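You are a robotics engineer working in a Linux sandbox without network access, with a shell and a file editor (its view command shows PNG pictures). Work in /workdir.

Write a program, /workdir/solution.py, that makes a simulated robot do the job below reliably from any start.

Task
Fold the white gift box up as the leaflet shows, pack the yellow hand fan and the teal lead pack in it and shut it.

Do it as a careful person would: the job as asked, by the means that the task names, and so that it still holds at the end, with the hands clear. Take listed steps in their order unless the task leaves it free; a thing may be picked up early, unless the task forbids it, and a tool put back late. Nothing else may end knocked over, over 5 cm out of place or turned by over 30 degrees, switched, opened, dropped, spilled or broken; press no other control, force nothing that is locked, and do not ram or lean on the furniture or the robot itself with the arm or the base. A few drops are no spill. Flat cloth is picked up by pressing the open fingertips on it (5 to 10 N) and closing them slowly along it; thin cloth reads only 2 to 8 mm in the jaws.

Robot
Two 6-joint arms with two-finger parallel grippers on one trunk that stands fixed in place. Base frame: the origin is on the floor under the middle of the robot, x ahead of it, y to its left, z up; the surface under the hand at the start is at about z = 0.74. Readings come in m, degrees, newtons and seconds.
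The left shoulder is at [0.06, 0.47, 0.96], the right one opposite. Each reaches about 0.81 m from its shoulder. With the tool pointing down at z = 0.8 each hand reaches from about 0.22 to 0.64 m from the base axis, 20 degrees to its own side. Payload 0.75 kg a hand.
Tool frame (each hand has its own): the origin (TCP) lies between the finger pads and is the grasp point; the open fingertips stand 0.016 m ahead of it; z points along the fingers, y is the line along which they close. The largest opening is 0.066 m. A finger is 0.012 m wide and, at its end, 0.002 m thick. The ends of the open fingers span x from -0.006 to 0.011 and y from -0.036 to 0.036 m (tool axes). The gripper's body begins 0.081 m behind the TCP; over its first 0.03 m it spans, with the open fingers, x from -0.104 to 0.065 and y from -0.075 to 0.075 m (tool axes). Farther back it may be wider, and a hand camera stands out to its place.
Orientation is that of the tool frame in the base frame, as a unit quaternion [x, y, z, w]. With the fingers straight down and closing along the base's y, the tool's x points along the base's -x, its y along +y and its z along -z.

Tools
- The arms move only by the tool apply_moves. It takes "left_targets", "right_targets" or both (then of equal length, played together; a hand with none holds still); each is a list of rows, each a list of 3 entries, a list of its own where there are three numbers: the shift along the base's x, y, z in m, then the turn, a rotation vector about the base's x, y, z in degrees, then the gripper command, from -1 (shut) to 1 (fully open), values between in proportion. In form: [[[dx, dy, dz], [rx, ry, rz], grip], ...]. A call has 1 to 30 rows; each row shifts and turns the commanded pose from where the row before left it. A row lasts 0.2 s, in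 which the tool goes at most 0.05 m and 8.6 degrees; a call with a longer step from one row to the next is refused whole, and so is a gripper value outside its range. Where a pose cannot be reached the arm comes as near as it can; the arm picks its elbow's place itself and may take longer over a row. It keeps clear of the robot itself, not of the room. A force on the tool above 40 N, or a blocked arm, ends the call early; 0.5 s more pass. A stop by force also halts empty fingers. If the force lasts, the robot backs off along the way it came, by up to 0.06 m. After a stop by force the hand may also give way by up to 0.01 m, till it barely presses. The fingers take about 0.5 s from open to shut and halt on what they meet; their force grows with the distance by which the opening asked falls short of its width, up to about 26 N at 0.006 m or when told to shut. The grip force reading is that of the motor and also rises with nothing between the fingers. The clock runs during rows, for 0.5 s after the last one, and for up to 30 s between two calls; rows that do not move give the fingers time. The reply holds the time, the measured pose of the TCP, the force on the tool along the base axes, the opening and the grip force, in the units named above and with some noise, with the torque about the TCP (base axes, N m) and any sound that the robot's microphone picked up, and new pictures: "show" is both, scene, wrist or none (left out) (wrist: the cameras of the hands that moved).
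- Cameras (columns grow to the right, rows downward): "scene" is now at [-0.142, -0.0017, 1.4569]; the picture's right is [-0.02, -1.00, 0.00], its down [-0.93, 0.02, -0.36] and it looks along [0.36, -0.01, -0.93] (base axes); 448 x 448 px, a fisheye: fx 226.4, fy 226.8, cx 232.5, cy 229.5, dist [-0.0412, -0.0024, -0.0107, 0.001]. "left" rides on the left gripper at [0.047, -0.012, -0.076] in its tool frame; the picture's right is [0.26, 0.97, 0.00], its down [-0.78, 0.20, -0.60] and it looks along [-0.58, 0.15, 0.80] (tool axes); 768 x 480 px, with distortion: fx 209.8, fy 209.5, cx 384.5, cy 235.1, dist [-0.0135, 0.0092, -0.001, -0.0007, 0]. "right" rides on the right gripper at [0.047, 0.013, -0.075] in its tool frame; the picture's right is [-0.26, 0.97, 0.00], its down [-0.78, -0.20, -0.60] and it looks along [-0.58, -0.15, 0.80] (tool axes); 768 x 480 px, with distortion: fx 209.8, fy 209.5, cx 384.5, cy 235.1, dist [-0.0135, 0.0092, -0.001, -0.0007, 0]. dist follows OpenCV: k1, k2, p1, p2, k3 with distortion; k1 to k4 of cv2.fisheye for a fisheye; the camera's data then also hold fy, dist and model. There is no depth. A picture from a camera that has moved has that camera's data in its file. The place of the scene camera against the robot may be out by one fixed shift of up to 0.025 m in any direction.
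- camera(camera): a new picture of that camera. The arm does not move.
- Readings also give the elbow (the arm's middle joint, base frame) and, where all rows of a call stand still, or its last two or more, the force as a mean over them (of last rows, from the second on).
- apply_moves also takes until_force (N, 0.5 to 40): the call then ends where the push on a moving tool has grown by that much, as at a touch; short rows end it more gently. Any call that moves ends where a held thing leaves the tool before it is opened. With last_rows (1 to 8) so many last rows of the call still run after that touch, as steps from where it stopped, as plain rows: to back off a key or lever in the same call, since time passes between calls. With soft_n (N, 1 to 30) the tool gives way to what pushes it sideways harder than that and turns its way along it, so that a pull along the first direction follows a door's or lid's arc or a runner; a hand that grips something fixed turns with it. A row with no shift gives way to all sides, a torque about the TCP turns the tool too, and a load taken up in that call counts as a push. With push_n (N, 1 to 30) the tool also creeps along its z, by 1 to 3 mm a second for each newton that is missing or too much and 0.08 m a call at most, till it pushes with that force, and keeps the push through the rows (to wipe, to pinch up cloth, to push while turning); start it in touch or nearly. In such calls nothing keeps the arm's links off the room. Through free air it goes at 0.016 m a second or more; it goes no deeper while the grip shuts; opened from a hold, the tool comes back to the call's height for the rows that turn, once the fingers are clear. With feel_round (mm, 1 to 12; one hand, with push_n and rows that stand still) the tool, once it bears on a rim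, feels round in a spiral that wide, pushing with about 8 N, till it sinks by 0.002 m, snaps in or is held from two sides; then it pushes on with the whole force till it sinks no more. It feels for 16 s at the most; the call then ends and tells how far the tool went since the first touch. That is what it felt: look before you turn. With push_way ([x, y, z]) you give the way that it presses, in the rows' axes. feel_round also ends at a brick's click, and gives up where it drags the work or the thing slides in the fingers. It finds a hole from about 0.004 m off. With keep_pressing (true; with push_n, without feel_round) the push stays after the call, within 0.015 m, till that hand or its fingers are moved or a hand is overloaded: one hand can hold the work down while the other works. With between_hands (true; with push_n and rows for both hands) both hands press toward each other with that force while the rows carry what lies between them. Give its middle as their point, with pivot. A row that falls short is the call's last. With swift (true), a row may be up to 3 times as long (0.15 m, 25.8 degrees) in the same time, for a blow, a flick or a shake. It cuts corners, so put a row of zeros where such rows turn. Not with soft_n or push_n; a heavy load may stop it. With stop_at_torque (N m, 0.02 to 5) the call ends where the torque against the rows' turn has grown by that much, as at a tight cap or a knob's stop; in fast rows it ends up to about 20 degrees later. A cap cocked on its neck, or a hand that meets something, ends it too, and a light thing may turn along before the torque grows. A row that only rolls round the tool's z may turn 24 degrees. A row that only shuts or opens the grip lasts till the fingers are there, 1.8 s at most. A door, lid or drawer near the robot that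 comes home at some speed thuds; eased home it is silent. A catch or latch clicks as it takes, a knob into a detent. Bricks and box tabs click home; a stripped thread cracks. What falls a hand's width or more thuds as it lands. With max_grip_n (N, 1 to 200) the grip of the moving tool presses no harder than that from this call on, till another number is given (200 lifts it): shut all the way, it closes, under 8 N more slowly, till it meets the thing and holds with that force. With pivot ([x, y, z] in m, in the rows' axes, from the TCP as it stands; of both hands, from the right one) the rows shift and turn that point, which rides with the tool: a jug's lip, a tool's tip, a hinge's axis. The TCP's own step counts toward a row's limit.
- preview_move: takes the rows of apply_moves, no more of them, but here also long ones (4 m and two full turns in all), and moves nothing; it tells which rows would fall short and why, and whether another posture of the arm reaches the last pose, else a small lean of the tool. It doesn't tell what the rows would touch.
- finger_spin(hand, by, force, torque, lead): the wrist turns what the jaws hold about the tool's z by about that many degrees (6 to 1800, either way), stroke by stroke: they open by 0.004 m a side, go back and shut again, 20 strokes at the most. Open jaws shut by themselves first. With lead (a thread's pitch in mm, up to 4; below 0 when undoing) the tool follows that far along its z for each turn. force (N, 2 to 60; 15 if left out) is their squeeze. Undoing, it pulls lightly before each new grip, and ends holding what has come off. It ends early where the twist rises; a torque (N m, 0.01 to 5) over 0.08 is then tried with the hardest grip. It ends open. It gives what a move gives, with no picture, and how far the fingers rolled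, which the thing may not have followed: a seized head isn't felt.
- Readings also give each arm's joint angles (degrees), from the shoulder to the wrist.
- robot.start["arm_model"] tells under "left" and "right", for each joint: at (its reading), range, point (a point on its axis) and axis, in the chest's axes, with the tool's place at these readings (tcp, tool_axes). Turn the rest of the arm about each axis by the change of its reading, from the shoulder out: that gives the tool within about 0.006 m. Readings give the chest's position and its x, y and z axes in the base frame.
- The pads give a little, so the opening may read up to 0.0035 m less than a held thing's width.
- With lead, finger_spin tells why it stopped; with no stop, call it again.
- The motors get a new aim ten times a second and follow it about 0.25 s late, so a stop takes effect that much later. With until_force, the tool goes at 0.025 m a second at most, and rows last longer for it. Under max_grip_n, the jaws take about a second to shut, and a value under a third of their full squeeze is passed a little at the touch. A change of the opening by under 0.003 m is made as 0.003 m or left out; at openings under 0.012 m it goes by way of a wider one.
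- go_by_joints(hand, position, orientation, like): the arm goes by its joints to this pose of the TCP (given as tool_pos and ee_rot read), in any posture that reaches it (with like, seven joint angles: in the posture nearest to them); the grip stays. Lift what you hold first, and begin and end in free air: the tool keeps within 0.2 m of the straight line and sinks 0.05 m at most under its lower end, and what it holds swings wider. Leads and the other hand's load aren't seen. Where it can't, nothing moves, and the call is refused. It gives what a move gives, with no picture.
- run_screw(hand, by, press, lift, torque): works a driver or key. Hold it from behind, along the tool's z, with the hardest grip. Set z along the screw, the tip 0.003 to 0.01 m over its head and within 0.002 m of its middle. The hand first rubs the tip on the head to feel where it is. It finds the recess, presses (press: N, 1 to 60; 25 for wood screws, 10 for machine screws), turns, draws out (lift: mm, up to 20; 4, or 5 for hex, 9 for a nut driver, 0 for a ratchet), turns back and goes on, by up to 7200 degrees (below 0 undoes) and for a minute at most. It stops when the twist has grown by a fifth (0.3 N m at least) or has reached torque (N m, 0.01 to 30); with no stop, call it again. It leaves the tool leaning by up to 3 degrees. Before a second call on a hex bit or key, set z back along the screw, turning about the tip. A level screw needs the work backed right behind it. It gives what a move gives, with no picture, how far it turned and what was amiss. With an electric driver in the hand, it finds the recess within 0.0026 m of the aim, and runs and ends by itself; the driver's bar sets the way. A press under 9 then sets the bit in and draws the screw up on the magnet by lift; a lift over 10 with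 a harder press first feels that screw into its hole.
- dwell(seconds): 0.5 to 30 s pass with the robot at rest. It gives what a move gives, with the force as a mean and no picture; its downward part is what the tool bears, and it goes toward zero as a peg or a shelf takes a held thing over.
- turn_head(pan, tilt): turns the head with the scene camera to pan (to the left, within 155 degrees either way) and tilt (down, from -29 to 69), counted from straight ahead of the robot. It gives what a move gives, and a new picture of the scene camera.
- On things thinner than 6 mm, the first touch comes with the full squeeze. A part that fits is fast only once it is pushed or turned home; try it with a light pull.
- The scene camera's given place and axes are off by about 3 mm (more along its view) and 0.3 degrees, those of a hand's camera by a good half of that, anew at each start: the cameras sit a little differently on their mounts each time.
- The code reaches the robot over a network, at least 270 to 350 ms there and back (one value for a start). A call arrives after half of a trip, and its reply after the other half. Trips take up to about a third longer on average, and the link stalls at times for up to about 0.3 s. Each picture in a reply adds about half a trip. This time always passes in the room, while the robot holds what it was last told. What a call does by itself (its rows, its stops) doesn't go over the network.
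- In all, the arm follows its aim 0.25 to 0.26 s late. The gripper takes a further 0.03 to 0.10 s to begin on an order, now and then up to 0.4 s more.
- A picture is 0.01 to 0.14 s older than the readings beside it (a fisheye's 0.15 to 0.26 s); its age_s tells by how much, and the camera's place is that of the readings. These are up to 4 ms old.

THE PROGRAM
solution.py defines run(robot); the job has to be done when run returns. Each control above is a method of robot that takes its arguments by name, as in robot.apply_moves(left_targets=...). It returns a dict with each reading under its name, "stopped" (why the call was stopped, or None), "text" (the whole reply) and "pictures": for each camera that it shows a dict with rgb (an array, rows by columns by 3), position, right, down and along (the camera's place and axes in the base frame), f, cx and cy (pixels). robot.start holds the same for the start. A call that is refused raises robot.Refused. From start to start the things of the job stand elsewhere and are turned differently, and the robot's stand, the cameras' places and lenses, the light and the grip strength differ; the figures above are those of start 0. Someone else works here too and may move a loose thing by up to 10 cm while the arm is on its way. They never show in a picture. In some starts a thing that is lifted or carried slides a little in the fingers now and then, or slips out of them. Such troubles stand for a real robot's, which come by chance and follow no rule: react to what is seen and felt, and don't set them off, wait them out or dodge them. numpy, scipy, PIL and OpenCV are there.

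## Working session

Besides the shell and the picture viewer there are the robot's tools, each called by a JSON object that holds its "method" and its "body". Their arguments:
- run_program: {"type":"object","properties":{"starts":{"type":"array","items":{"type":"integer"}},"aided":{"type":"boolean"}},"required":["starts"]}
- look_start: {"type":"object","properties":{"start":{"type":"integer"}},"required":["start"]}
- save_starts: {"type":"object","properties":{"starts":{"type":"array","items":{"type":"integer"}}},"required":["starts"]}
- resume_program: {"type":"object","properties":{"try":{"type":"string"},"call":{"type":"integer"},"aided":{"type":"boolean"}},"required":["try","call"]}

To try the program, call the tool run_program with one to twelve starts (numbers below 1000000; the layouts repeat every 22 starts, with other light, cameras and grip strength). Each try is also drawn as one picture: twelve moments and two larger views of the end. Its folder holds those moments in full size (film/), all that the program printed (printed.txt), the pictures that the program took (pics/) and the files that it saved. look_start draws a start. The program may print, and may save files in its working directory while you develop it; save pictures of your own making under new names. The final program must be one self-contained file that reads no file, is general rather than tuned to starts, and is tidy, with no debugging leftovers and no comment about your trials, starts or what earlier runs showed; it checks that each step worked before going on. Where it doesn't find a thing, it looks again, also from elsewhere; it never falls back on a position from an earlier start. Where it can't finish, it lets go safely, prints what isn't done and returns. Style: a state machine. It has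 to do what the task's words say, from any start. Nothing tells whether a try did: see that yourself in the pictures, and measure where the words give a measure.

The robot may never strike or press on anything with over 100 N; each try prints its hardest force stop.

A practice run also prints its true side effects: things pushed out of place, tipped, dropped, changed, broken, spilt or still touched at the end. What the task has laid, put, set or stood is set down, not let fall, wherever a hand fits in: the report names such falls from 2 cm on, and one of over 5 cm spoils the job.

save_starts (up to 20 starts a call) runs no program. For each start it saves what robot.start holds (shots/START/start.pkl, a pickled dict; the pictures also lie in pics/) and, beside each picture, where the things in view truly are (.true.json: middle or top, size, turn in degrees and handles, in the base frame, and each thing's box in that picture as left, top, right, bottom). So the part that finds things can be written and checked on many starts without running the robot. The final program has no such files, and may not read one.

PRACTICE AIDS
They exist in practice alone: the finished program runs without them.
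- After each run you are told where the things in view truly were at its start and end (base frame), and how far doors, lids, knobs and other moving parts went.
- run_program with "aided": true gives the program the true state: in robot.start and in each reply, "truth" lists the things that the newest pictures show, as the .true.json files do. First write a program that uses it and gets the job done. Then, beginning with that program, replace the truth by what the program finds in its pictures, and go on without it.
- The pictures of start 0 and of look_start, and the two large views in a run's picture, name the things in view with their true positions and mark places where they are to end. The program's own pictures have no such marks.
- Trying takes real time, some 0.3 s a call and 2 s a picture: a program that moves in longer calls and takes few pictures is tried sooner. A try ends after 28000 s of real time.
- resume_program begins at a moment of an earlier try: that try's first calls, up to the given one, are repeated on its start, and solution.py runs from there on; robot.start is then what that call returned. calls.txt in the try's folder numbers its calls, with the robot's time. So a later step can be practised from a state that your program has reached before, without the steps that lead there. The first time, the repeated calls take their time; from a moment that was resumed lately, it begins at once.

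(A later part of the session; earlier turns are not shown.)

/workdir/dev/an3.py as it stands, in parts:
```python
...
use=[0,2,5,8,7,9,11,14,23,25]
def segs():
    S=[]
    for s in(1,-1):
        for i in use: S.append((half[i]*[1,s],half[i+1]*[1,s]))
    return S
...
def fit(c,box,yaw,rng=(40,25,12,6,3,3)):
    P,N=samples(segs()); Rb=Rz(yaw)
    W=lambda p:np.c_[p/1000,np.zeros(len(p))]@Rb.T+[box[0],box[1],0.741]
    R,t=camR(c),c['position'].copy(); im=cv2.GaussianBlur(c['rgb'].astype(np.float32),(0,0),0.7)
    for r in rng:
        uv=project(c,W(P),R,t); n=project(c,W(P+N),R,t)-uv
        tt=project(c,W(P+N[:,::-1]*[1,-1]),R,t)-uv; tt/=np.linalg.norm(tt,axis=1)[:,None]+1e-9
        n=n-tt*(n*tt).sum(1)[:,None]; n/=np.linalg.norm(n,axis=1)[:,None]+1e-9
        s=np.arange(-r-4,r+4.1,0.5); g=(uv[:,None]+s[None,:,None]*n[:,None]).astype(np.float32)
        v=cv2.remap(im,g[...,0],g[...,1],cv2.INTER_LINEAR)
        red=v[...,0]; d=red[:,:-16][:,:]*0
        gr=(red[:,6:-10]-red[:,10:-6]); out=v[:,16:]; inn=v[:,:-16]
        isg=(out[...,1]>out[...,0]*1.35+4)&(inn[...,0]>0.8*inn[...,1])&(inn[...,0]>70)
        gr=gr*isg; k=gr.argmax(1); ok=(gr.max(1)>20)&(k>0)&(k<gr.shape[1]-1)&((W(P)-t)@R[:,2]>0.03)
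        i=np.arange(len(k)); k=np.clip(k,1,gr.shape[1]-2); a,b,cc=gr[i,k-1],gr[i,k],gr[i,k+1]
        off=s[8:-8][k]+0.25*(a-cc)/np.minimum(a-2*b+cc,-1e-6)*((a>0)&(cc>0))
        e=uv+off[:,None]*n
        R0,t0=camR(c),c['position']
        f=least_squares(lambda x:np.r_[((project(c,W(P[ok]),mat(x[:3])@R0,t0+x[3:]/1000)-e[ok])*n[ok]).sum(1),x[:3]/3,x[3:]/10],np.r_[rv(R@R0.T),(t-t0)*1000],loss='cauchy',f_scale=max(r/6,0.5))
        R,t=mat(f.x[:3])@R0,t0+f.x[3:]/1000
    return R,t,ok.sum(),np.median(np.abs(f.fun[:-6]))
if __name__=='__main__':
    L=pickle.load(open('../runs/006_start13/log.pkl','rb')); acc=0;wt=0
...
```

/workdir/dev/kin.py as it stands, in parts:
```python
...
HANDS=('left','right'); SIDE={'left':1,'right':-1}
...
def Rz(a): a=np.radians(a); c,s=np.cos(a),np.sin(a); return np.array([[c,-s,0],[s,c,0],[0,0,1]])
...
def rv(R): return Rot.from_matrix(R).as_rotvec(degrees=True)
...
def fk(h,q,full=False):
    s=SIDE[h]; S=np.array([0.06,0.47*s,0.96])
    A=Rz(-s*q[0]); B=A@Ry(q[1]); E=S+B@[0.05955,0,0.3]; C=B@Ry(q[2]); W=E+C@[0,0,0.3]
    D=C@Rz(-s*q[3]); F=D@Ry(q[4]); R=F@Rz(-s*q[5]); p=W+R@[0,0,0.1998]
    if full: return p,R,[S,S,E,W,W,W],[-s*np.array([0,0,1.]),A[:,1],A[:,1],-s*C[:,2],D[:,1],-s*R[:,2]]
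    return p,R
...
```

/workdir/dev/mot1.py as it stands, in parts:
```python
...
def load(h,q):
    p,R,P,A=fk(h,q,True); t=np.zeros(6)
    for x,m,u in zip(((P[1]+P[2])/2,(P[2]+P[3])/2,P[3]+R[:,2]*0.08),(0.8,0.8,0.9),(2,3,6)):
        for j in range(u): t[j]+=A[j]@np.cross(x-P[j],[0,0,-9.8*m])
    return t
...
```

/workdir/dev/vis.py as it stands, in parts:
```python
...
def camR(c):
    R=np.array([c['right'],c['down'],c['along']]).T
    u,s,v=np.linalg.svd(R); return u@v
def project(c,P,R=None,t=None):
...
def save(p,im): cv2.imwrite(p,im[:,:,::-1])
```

{"method": "run_program", "body": {"starts": [2], "aided": true}}

```text
start 2: the program ran to its end; ended at 103 s after 38 calls; force stops 0; side effects: gift box lid is still touched; picture: runs/011_start2/film.png
truly, at the start (base frame, m): white gift box middle [0.312, 0.018, 0.741], turned -86.0 degrees; yellow hand fan middle [0.448, 0.446, 0.774], turned -15.0 degrees; white gift box inside top [0.316, 0.018, 0.742], turned -86.0 degrees; teal lead pack middle [0.44, -0.285, 0.751], turned -155.0 degrees; white gift box left back ear middle [0.393, 0.163, 0.741], turned to 0.0 degrees (shut 90.0, open 0.0); white gift box left lid wing middle [0.484, 0.167, 0.741], turned to 0.0 degrees (shut 90.0, open 0.0); white gift box left inner wall middle [0.298, 0.253, 0.741], turned to 0.0 degrees (shut 90.0, open 0.0); white gift box right outer wall middle [0.322, -0.138, 0.741], turned to -0.0 degrees (shut 90.0, open 0.0); white gift box right back ear middle [0.41, -0.116, 0.741], turned to 0.0 degrees (shut 90.0, open 0.0); white gift box left wall top middle [0.3, 0.214, 0.741], turned to 0.0 degrees (shut 90.0, open 0.0); white gift box back wall middle [0.403, 0.024, 0.741], turned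 to -0.0 degrees (shut 90.0, open 0.0); white gift box right wall top middle [0.324, -0.177, 0.741], turned to 0.0 degrees (shut 90.0, open 0.0); white gift box left outer wall middle [0.303, 0.174, 0.741], turned to -0.0 degrees (shut 90.0, open 0.0); white gift box right front ear middle [0.232, -0.127, 0.741], turned to -0.0 degrees (shut 90.0, open 0.0); white gift box front wall middle [0.222, 0.013, 0.741], turned to -0.0 degrees (shut 90.0, open 0.0); white gift box right inner wall middle [0.327, -0.216, 0.741], turned to 0.0 degrees (shut 90.0, open 0.0)
truly, at the end (base frame, m): white gift box middle [0.316, 0.016, 0.741], turned -88.0 degrees; yellow hand fan middle [0.448, 0.446, 0.774], turned -15.0 degrees; white gift box inside top [0.32, 0.017, 0.742], turned -88.0 degrees; teal lead pack middle [0.44, -0.285, 0.751], turned -155.0 degrees; white gift box back wall middle [0.407, 0.02, 0.741], turned to -0.0 degrees (shut 90.0, open 0.0); white gift box lid middle [0.497, 0.023, 0.741], turned to 0.0 degrees (shut 90.0, open 0.0); white gift box right lid wing middle [0.501, -0.116, 0.741], turned to 0.1 degrees (shut 90.0, open 0.0); white gift box right back ear middle [0.41, -0.12, 0.741], turned to 0.1 degrees (shut 90.0, open 0.0); white gift box tuck flap middle [0.583, 0.026, 0.741], turned to 0.1 degrees (shut 90.0, open 0.0); white gift box left lid wing middle [0.492, 0.161, 0.741], turned to 0.1 degrees (shut 90.0, open 0.0); white gift box left back ear middle [0.4, 0.159, 0.743], turned to 5.7 degrees (shut 90.0, open 0.0); white gift box right outer wall middle [0.321, -0.139, 0.741], turned to 0.0 degrees (shut 90.0, open 0.0); white gift box left inner wall middle [0.308, 0.251, 0.741], turned to 0.0 degrees (shut 90.0, open 0.0);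 white gift box left outer wall middle [0.31, 0.172, 0.741], turned to -0.0 degrees (shut 90.0, open 0.0); white gift box front wall middle [0.225, 0.013, 0.741], turned to 0.0 degrees (shut 90.0, open 0.0); white gift box right front ear middle [0.231, -0.126, 0.741], turned to 0.0 degrees (shut 90.0, open 0.0)
truly, parts that move: white gift box left back ear turns from 90 (shut) to 0 (open) degrees: 0 at the start, 0 to 5.7 on the way, 5.7 at the end; white gift box left lid wing turns from 90 (shut) to 0 (open) degrees: 0 at the start, 0 to 0.1 on the way, 0.1 at the end; white gift box left inner wall turns from 90 (shut) to 0 (open) degrees: 0 at the start, 0 to 0 on the way, 0 at the end; white gift box right outer wall turns from 90 (shut) to 0 (open) degrees: -0 at the start, -0 to -0 on the way, 0 at the end; white gift box right back ear turns from 90 (shut) to 0 (open) degrees: 0 at the start, 0 to 0.1 on the way, 0.1 at the end; white gift box left wall top turns from 90 (shut) to 0 (open) degrees: 0 at the start, 0 to 0 on the way, -0 at the end; white gift box back wall turns from 90 (shut) to 0 (open) degrees: -0 at the start, -0 to 0.1 on the way, -0 at the end; white gift box right wall top turns from 90 (shut) to 0 (open) degrees: 0 at the start, 0 to 0 on the way, -0 at the end
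   T ([0.312, 0.018, 0.741], -86.0, 0) 
 l t 5.2 p [313.4 268.3 930.6] err [1.4 0.3 0.6] dq [-0.1  0.1 -0.2 -0.1 -0.   0.2] F [ 7 -5  0] w 0.0
 r t 5.2 p [311.2 -32.3 838.8] err [-0.8 -0.3 -1.2] dq [ 0.   0.1  0.1  0.2 -0.  -0. ] F [-5 -8  0] w 0.0
 r t 8.4 p [396.3   6.1 771.4] err [-0.9 -0.7 -1.7] dq [-0.   0.2  0.   1.2  0.2 -1.3] F [-5 -6  3] w 0.0
 r t 10.0 p [399.4  10.7 762.6] err [ 2.2  3.9 11.5] dq [-0.  -1.  -0.2  1.3  0.2 -1.4] F [ -8 -11  14] w 0.0
   T ([0.313, 0.018, 0.741], -86.0, 0) 
 l t 13.5 p [386.2 199.1 768.7] err [ 0.7 -0.4  0.7] dq [-0.  -0.1  0.   0.  -0.2 -0.2] F [ 1 -1  4] w 0.0
   T ([0.313, 0.019, 0.741], -86.0, 0) 
 l t 15.3 p [384.4 201.  756. ] err [-1.1  1.5  1. ] dq [-0.  -0.2  0.1  0.   0.6 -0.2] F [-3  4  9] w 0.0
 l t 17.8 p [387.6 190.8 756. ] err [ 0.4 15.2  0.5] dq [-1.3 -0.5  0.9 -0.9  1.5 -0.6] F [-14  23  15] w 0.0
   T ([0.313, 0.018, 0.741], -87.0, 0) 
 l t 21.3 p [388.1 159.8 786.6] err [-0.2  0.5 -0.6] dq [-0.  -0.   0.1 -0.1  0.   0.2] F [-7  8  1] w 0.0
   T ([0.314, 0.017, 0.741], -87.0, 0) lbe=6
   T ([0.315, 0.017, 0.741], -87.0, 0) lbe=6
 l t 53.6 p [384.  215.2 856. ] err [-0.3 -2.3 -0. ] dq [ 0.3  0.2 -0.3  0.   0.2  0.1] F [ 7 -6 -3] w 0.0
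 r t 55.9 p [447.5  -3.8 770.8] err [-1.1  0.5 -0.5] dq [ 0.1  0.   0.  -3.5 -0.1  3.4] F [-4 -5  4] w 0.0
 r t 57.6 p [4.524e+02 5.000e-01 7.628e+02] err [ 3.8  4.8 13.5] dq [-0.1 -0.9 -0.3 -5.3 -0.6  5.1] F [-4 -6 11] w 0.0
   T ([0.315, 0.018, 0.741], -87.0, 0) lbe=6
 l t 60.6 p [495.6 214.  769.5] err [ 0.7 -1.2  1.5] dq [ 0.   0.  -0.3  0.1  0.3 -0.3] F [ 1 -1  3] w 0.0
 l t 62.7 p [492.8 216.  756. ] err [-2.1  0.8  1. ] dq [ 0.  -0.  -0.1  0.1  0.9 -0.1] F [-10   5   8] w 0.0
 l t 65.2 p [499.3 205.  755.9] err [ 3.1 13.8  0.4] dq [-1.3 -0.1  0.2 -0.6  1.2 -0.5] F [-13  16  10] w 0.0
   T ([0.315, 0.017, 0.741], -87.0, 0) lbe=6
 l t 70.1 p [497.1 167.8 800.9] err [-0.4  1.6 -1.4] dq [-0.1  0.2  0.1 -0.1  0.1  0.2] F [-10   7   1] w 0.0
   T ([0.316, 0.016, 0.741], -88.0, 0) lbe=6
 l t 102.6 p [493.4 233.1 855.3] err [-0.6 -0.1 -0.7] dq [ 0.1 -0.2  0.4  0.  -0.3  0.2] F [12 -7 -1] w 0.0
real 99.56834840774536
```

```bash
cd /workdir; cut -c1-150 runs/011*/printed.txt | sed 's/dq \[[^]]*\]//' | head -20
```

```text
   T ([0.312, 0.018, 0.741], -86.0, 0) 
 l t 5.2 p [313.4 268.3 930.6] err [1.4 0.3 0.6]  F [ 7 -5  0] w 0.0
 r t 5.2 p [311.2 -32.3 838.8] err [-0.8 -0.3 -1.2]  F [-5 -8  0] w 0.0
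 r t 8.4 p [396.3   6.1 771.4] err [-0.9 -0.7 -1.7]  F [-5 -6  3] w 0.0
 r t 10.0 p [399.4  10.7 762.6] err [ 2.2  3.9 11.5]  F [ -8 -11  14] w 0.0
   T ([0.313, 0.018, 0.741], -86.0, 0) 
 l t 13.5 p [386.2 199.1 768.7] err [ 0.7 -0.4  0.7]  F [ 1 -1  4] w 0.0
   T ([0.313, 0.019, 0.741], -86.0, 0) 
 l t 15.3 p [384.4 201.  756. ] err [-1.1  1.5  1. ]  F [-3  4  9] w 0.0
 l t 17.8 p [387.6 190.8 756. ] err [ 0.4 15.2  0.5]  F [-14  23  15] w 0.0
   T ([0.313, 0.018, 0.741], -87.0, 0) 
 l t 21.3 p [388.1 159.8 786.6] err [-0.2  0.5 -0.6]  F [-7  8  1] w 0.0
   T ([0.314, 0.017, 0.741], -87.0, 0) lbe=6
   T ([0.315, 0.017, 0.741], -87.0, 0) lbe=6
 l t 53.6 p [384.  215.2 856. ] err [-0.3 -2.3 -0. ]  F [ 7 -6 -3] w 0.0
 r t 55.9 p [447.5  -3.8 770.8] err [-1.1  0.5 -0.5]  F [-4 -5  4] w 0.0
 r t 57.6 p [4.524e+02 5.000e-01 7.628e+02] err [ 3.8  4.8 13.5]  F [-4 -6 11] w 0.0
   T ([0.315, 0.018, 0.741], -87.0, 0) lbe=6
 l t 60.6 p [495.6 214.  769.5] err [ 0.7 -1.2  1.5]  F [ 1 -1  3] w 0.0
 l t 62.7 p [492.8 216.  756. ] err [-2.1  0.8  1. ]  F [-10   5   8] w 0.0
```

```bash
cd /workdir/dev; python3 - <<'E'
s=open('an3.py').read()
a=s.index('half='); b=s.index('def segs')
s=s[:a]+"""half=np.array([(-128.5,12),(-128.5,116),(-126.5,116.5),(-124.5,139),(-112.5,164),(-58,164),(-54,168),(-54,193),(-51,199),(-48.5,271.5),(-37,271.5),(-18,271.5),(18,271.5),(37,271.5),(48.5,271.5),(51,199),(54,193),(54,168),(58,164),(112.5,164),(124.5,139),(136,137),(146,152),(158,165),(175,175.5),(204,175.5),(228.5,113),(235,106.5),(280,106.5),(302.5,84),(302.5,0)])
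use=[0,3,4,6,8,9,11,13,14,16,18,19,21,22,24,25,27,29]
"""+s[b:]
s=s.replace("[box[0],box[1],0.741]","[box[0],box[1],0.7415]")
s=s[:s.index("if __name__")]
open('an3.py','w').write(s)
E
cat > an6.py <<'E'
from an3 import *
import os
out=[]
for st in(13,7,15):
    L=pickle.load(open(f'../runs/006_start{st}/log.pkl','rb'))
    T={}
    for l in L:
        for t in l['r']['truth']: T[t['name']]=t
    c0=np.array(T['white gift box']['centre'])
    fl={'white gift box lid':(180.9,0),'white gift box left inner wall':(0,235),'white gift box right inner wall':(0,-235),'white gift box left lid wing':(180.8,138.2),'white gift box right lid wing':(180.8,-138.2)}
    f=least_squares(lambda x:np.concatenate([(Rz(x[2])[:2,:2]@v+x[:2])-np.array(T[n]['centre'][:2])*1000 for n,v in fl.items() if n in T]),[c0[0]*1000,c0[1]*1000,0])
    print(f.x)
    for l in L:
        for h,c in (l['r'].get('pictures') or {}).items():
            R,t,n,e=fit(c,f.x[:2]/1000,f.x[2]); r=l['r']
            p=np.array(r[h+'_tool_pos']); Rt=Rot.from_quat(r[h+'_ee_rot']).as_matrix(); dR=R@camR(c).T
            out.append(dict(st=st,h=h,q=np.array(r[h+'_joint angles'])[[0,1,3,4,5,6]],p=p,R=Rt,dR=dR,dc=t-c['position'],dp=t+dR@(p-c['position'])-p,n=n,e=e,c=c['position'],F=np.r_[r[h+'_ft_force'],r[h+'_moment']]))
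pickle.dump(out,open('/tmp/cal.pkl','wb'))
E
python3 an6.py; cat > an7.py <<'E'
import pickle
from kin import *
from scipy.optimize import least_squares
exec(open('mot1.py').read().split('class M')[0])
np.set_printoptions(precision=2,suppress=True,linewidth=200)
D=[d for d in pickle.load(open('/tmp/cal.pkl','rb')) if d['n']>110 and d['e']<0.3]
def jac(h,q):
    p,R,P,A=fk(h,q,True); return np.array([np.r_[np.cross(a,p-o)*1000*np.pi/180,a] for o,a in zip(P,A)]).T
for st in(13,7,15):
  for h in HANDS:
    S=[d for d in D if d['st']==st and d['h']==h]
    Y=np.array([np.r_[d['dp']*1000,rv(d['dR'])] for d in S]); Yt=np.array([np.r_[d['R'].T@y[:3],d['R'].T@y[3:]] for d,y in zip(S,Y)])
    Yq=np.array([np.linalg.solve(jac(h,d['q']),y) for d,y in zip(S,Y)])
    print(st,h,len(S)); print('  base',Y.mean(0),Y.std(0)); print('  tool',Yt.mean(0),Yt.std(0)); print('  joint',Yq.mean(0),Yq.std(0))
    W=np.array([1,1,1,4,4,4.])
    def blk(d): Z=np.zeros((3,3)); return np.block([[d['R'],Z],[Z,d['R']]])
    for name,F,pr in(('q+toolpos',lambda d:np.c_[jac(h,d['q']),blk(d)[:,:3]],[2]*6+[3]*3),('q+tool',lambda d:np.c_[jac(h,d['q']),blk(d)],[2]*6+[5]*6),('q+tool+g',lambda d:np.c_[jac(h,d['q']),blk(d),(jac(h,d['q'])*load(h,d['q']))[:,1:5]],[2]*6+[5]*6+[.3,.3,3,3])):
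        A=np.vstack([F(d)*W[:,None] for d in S]); y=(Y*W).ravel(); x=np.linalg.solve(A.T@A+np.diag(1/np.array(pr)**2.),A.T@y)
        print('   ',name,x,'res',((A@x-y).reshape(-1,6)/W).std(0))
E
python3 an7.py
```

```text
[331.9  -46.92  -0.04]
[337.17   9.54  -8.77]
[297.16 -46.12   1.96]
13 left 15
  base [-3.42 -3.86 -0.96  1.46 -4.05 -3.52] [1.64 2.1  2.64 0.63 0.36 0.47]
  tool [ 1.1  -3.88  1.96 -2.14 -0.72  4.91] [3.05 2.56 2.37 0.77 1.22 0.62]
  joint [ 1.88 -0.79  0.97 -3.09 -2.61 -1.27] [0.23 0.17 0.38 0.64 0.44 0.86]
    q+toolpos [ 1.54 -0.54  0.56 -2.83 -2.33 -1.74  1.69 -1.47  0.31] res [0.64 0.97 0.59 0.26 0.22 0.09]
    q+tool [ 1.53 -0.37  0.32 -2.47 -2.   -0.29  2.05 -0.53 -0.07 -0.53 -0.15  1.67] res [0.46 0.88 0.68 0.17 0.15 0.08]
    q+tool+g [ 1.53 -0.76  0.16 -2.3  -1.95 -0.27  1.66 -0.34  0.35 -0.56 -0.19  1.69  0.05  0.07  0.89  0.27] res [0.43 0.78 0.62 0.18 0.12 0.08]
13 right 14
  base [ 1.73 -0.03 -5.4  -1.39  1.55  0.37] [2.21 3.65 1.53 0.83 0.55 0.71]
  tool [-0.64 -2.64  5.79  0.3   1.95  0.35] [1.14 2.73 1.73 1.28 0.54 0.17]
  joint [-0.03  1.89 -1.98 -0.94  2.29  0.83] [0.27 0.21 0.51 0.34 0.51 0.49]
    q+toolpos [-0.06  1.3  -1.64 -0.92  2.6   0.85 -1.81 -0.93  3.15] res [0.55 1.31 1.13 0.27 0.15 0.12]
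    q+tool [-0.1   1.38 -1.7  -0.71  2.74  0.18 -1.92 -1.24  2.91  0.27 -0.13  0.53] res [0.55 1.27 1.09 0.26 0.14 0.08]
    q+tool+g [-0.1   1.95 -1.72 -0.75  2.72  0.16 -1.96 -1.3   2.75  0.31 -0.12  0.51 -0.08  0.01 -0.53 -0.41] res [0.53 1.26 1.   0.26 0.12 0.06]
7 left 15
  base [-0.35  2.73  6.5  -1.71  1.95 -1.6 ] [1.42 2.06 2.59 0.9  0.79 0.36]
  tool [ 0.45 -0.9  -6.58  2.53  0.83  0.81] [2.98 2.44 1.94 0.67 1.45 0.73]
  joint [-1.61 -0.02 -0.83  3.    3.34 -3.83] [0.26 0.2  0.3  0.73 0.21 0.89]
    q+toolpos [-1.29  0.53 -1.13  2.95  2.98 -3.58  1.39  0.32 -3.47] res [0.69 1.15 0.9  0.2  0.11 0.08]
    q+tool [-1.28  0.44 -0.99  2.71  2.75 -0.33  1.25 -0.28 -3.35  0.36  0.09  3.1 ] res [0.54 1.11 0.85 0.18 0.12 0.09]
    q+tool+g [-1.27  0.67 -0.97  2.66  2.75 -0.34  1.29 -0.38 -3.48  0.38  0.08  3.08 -0.03 -0.02 -0.1   0.09] res [0.53 1.1  0.82 0.19 0.1  0.09]
7 right 14
  base [ 1.27 -1.38 -0.07  0.85  1.23 -0.68] [1.13 1.72 1.46 0.42 0.22 0.25]
  tool [-0.05 -1.4   0.01 -1.19  0.33  0.87] [2.   1.16 1.61 0.38 0.69 0.31]
  joint [-0.8   0.37 -0.28  1.53  0.77 -0.65] [0.14 0.18 0.34 0.13 0.35 0.2 ]
    q+toolpos [-0.74  0.29 -0.42  1.48  0.99 -0.49  0.27 -0.85  1.11] res [0.45 0.73 0.65 0.11 0.14 0.06]
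    q+tool [-0.72  0.37 -0.49  1.42  1.08 -0.05  0.21 -0.76  0.75 -0.06 -0.14 -0.4 ] res [0.43 0.73 0.65 0.11 0.11 0.05]
    q+tool+g [-0.72  0.44 -0.3   1.39  1.07 -0.05  0.23 -0.81  0.72 -0.05 -0.13 -0.41 -0.01 -0.06 -0.24  0.03] res [0.42 0.71 0.68 0.11 0.11 0.04]
15 left 15
  base [-1.49 -2.7  -0.4   0.59 -3.28  1.36] [1.07 3.26 3.04 1.06 0.4  0.47]
  tool [-0.6  -2.2   0.87 -2.41 -2.28  0.13] [2.7  3.26 2.6  1.29 1.27 0.42]
  joint [ 1.69 -1.55  2.2  -2.18 -4.65  2.54] [0.24 0.22 0.51 0.7  0.34 0.89]
    q+toolpos [ 1.27 -1.39  1.88 -1.88 -4.31  1.97  0.91 -1.94  0.96] res [1.09 1.52 1.32 0.23 0.17 0.11]
    q+tool [ 1.24 -1.21  1.66 -1.55 -3.97  0.35  1.11 -1.18  0.53 -0.49 -0.17 -1.41] res [0.88 1.42 1.35 0.19 0.13 0.1 ]
    q+tool+g [ 1.22 -2.16  1.62 -1.29 -3.93  0.28  0.58 -0.89  1.56 -0.54 -0.19 -1.47  0.11  0.06  1.21  0.69] res [0.69 1.27 1.11 0.19 0.12 0.08]
15 right 12
  base [-1.11  5.64 -1.42  0.26 -1.65 -3.7 ] [1.73 3.88 3.05 1.53 1.02 0.66]
  tool [-3.35  3.19  2.05  0.86 -2.43  3.29] [4.58 2.99 2.61 1.15 1.16 0.31]
  joint [ 1.25 -1.11  1.86 -0.84 -3.95  4.65] [0.54 0.41 0.78 0.72 0.69 1.53]
    q+toolpos [ 1.33 -2.04  2.49 -0.79 -3.59  4.76 -4.75 -2.58  4.04] res [1.26 2.16 2.24 0.35 0.24 0.28]
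    q+tool [ 1.35 -1.87  2.35 -0.83 -3.37  0.7  -4.96 -2.56  3.36 -0.03 -0.31  4.1 ] res [1.19 2.13 2.18 0.37 0.19 0.32]
    q+tool+g [ 1.35 -2.95  1.05 -0.95 -3.44  0.75 -4.94 -1.84  3.62 -0.25 -0.26  4.18  0.14  0.41  0.71  0.62] res [1.04 1.93 1.6  0.42 0.23 0.32]
```

```bash
cd /workdir/dev; cat > an8.py <<'E'
import pickle
from kin import *
from vis import *
np.set_printoptions(precision=1,suppress=True,linewidth=200)
rows=[]
for h in HANDS:
  row=[]
  for st in(0,1,2,3,6,8):
    r=pickle.load(open(f'../shots/{st}/start.pkl','rb')); c=r['pictures'][h]
    p=np.array(r[h+'_tool_pos']); R=Rot.from_quat(r[h+'_ee_rot']).as_matrix()
    print(h,st,R.T@(c['position']-p)*1000,R.T@c['along']*100,c['f'])
    col=[]
    for s in(1,-1):
        P=np.array([[8.5,33*s,16],[-3.5,33*s,16],[8.5,35*s,16]])/1000
        uv=project(c,P@R.T+p); u,v=np.round(uv[0]).astype(int)
        im=cv2.resize((255*(c['rgb'][v-20:v+20,u-20:u+20]/255)**0.5).astype(np.uint8),None,fx=6,fy=6,interpolation=cv2.INTER_CUBIC)
        for a,k in zip(uv,((255,0,0),(0,0,255),(255,255,0))): cv2.circle(im,tuple(((a-[u-20,v-20]+.5)*6).astype(int).tolist()),2,k,-1)
        col.append(im)
    row.append(np.vstack(col))
  rows.append(np.hstack(row))
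save('../v.png',np.vstack(rows))
E
python3 an8.py
```

```text
left 0 [ 46.6 -12.4 -74.6] [-57.7  15.1  80.3] 209.8
left 1 [ 47.4 -12.2 -74.9] [-57.6  15.4  80.3] 209.8
left 2 [ 47.1 -13.  -75. ] [-57.7  15.3  80.2] 209.8
left 3 [ 46.9 -13.  -75.2] [-57.5  15.3  80.4] 209.8
left 6 [ 47.  -13.  -74.8] [-57.7  15.3  80.2] 209.8
left 8 [ 47.3 -12.9 -74.7] [-57.6  15.3  80.3] 209.8
right 0 [ 46.8  12.8 -74.6] [-57.7 -15.4  80.2] 209.8
right 1 [ 47.8  12.2 -74.6] [-57.8 -15.3  80.1] 209.8
right 2 [ 46.9  12.3 -74.8] [-57.8 -15.2  80.2] 209.8
right 3 [ 46.7  12.1 -74.8] [-57.6 -15.3  80.3] 209.8
right 6 [ 47.   12.1 -74.6] [-57.7 -15.4  80.2] 209.8
right 8 [ 47.2  12.  -74.6] [-57.6 -15.1  80.3] 209.8
```

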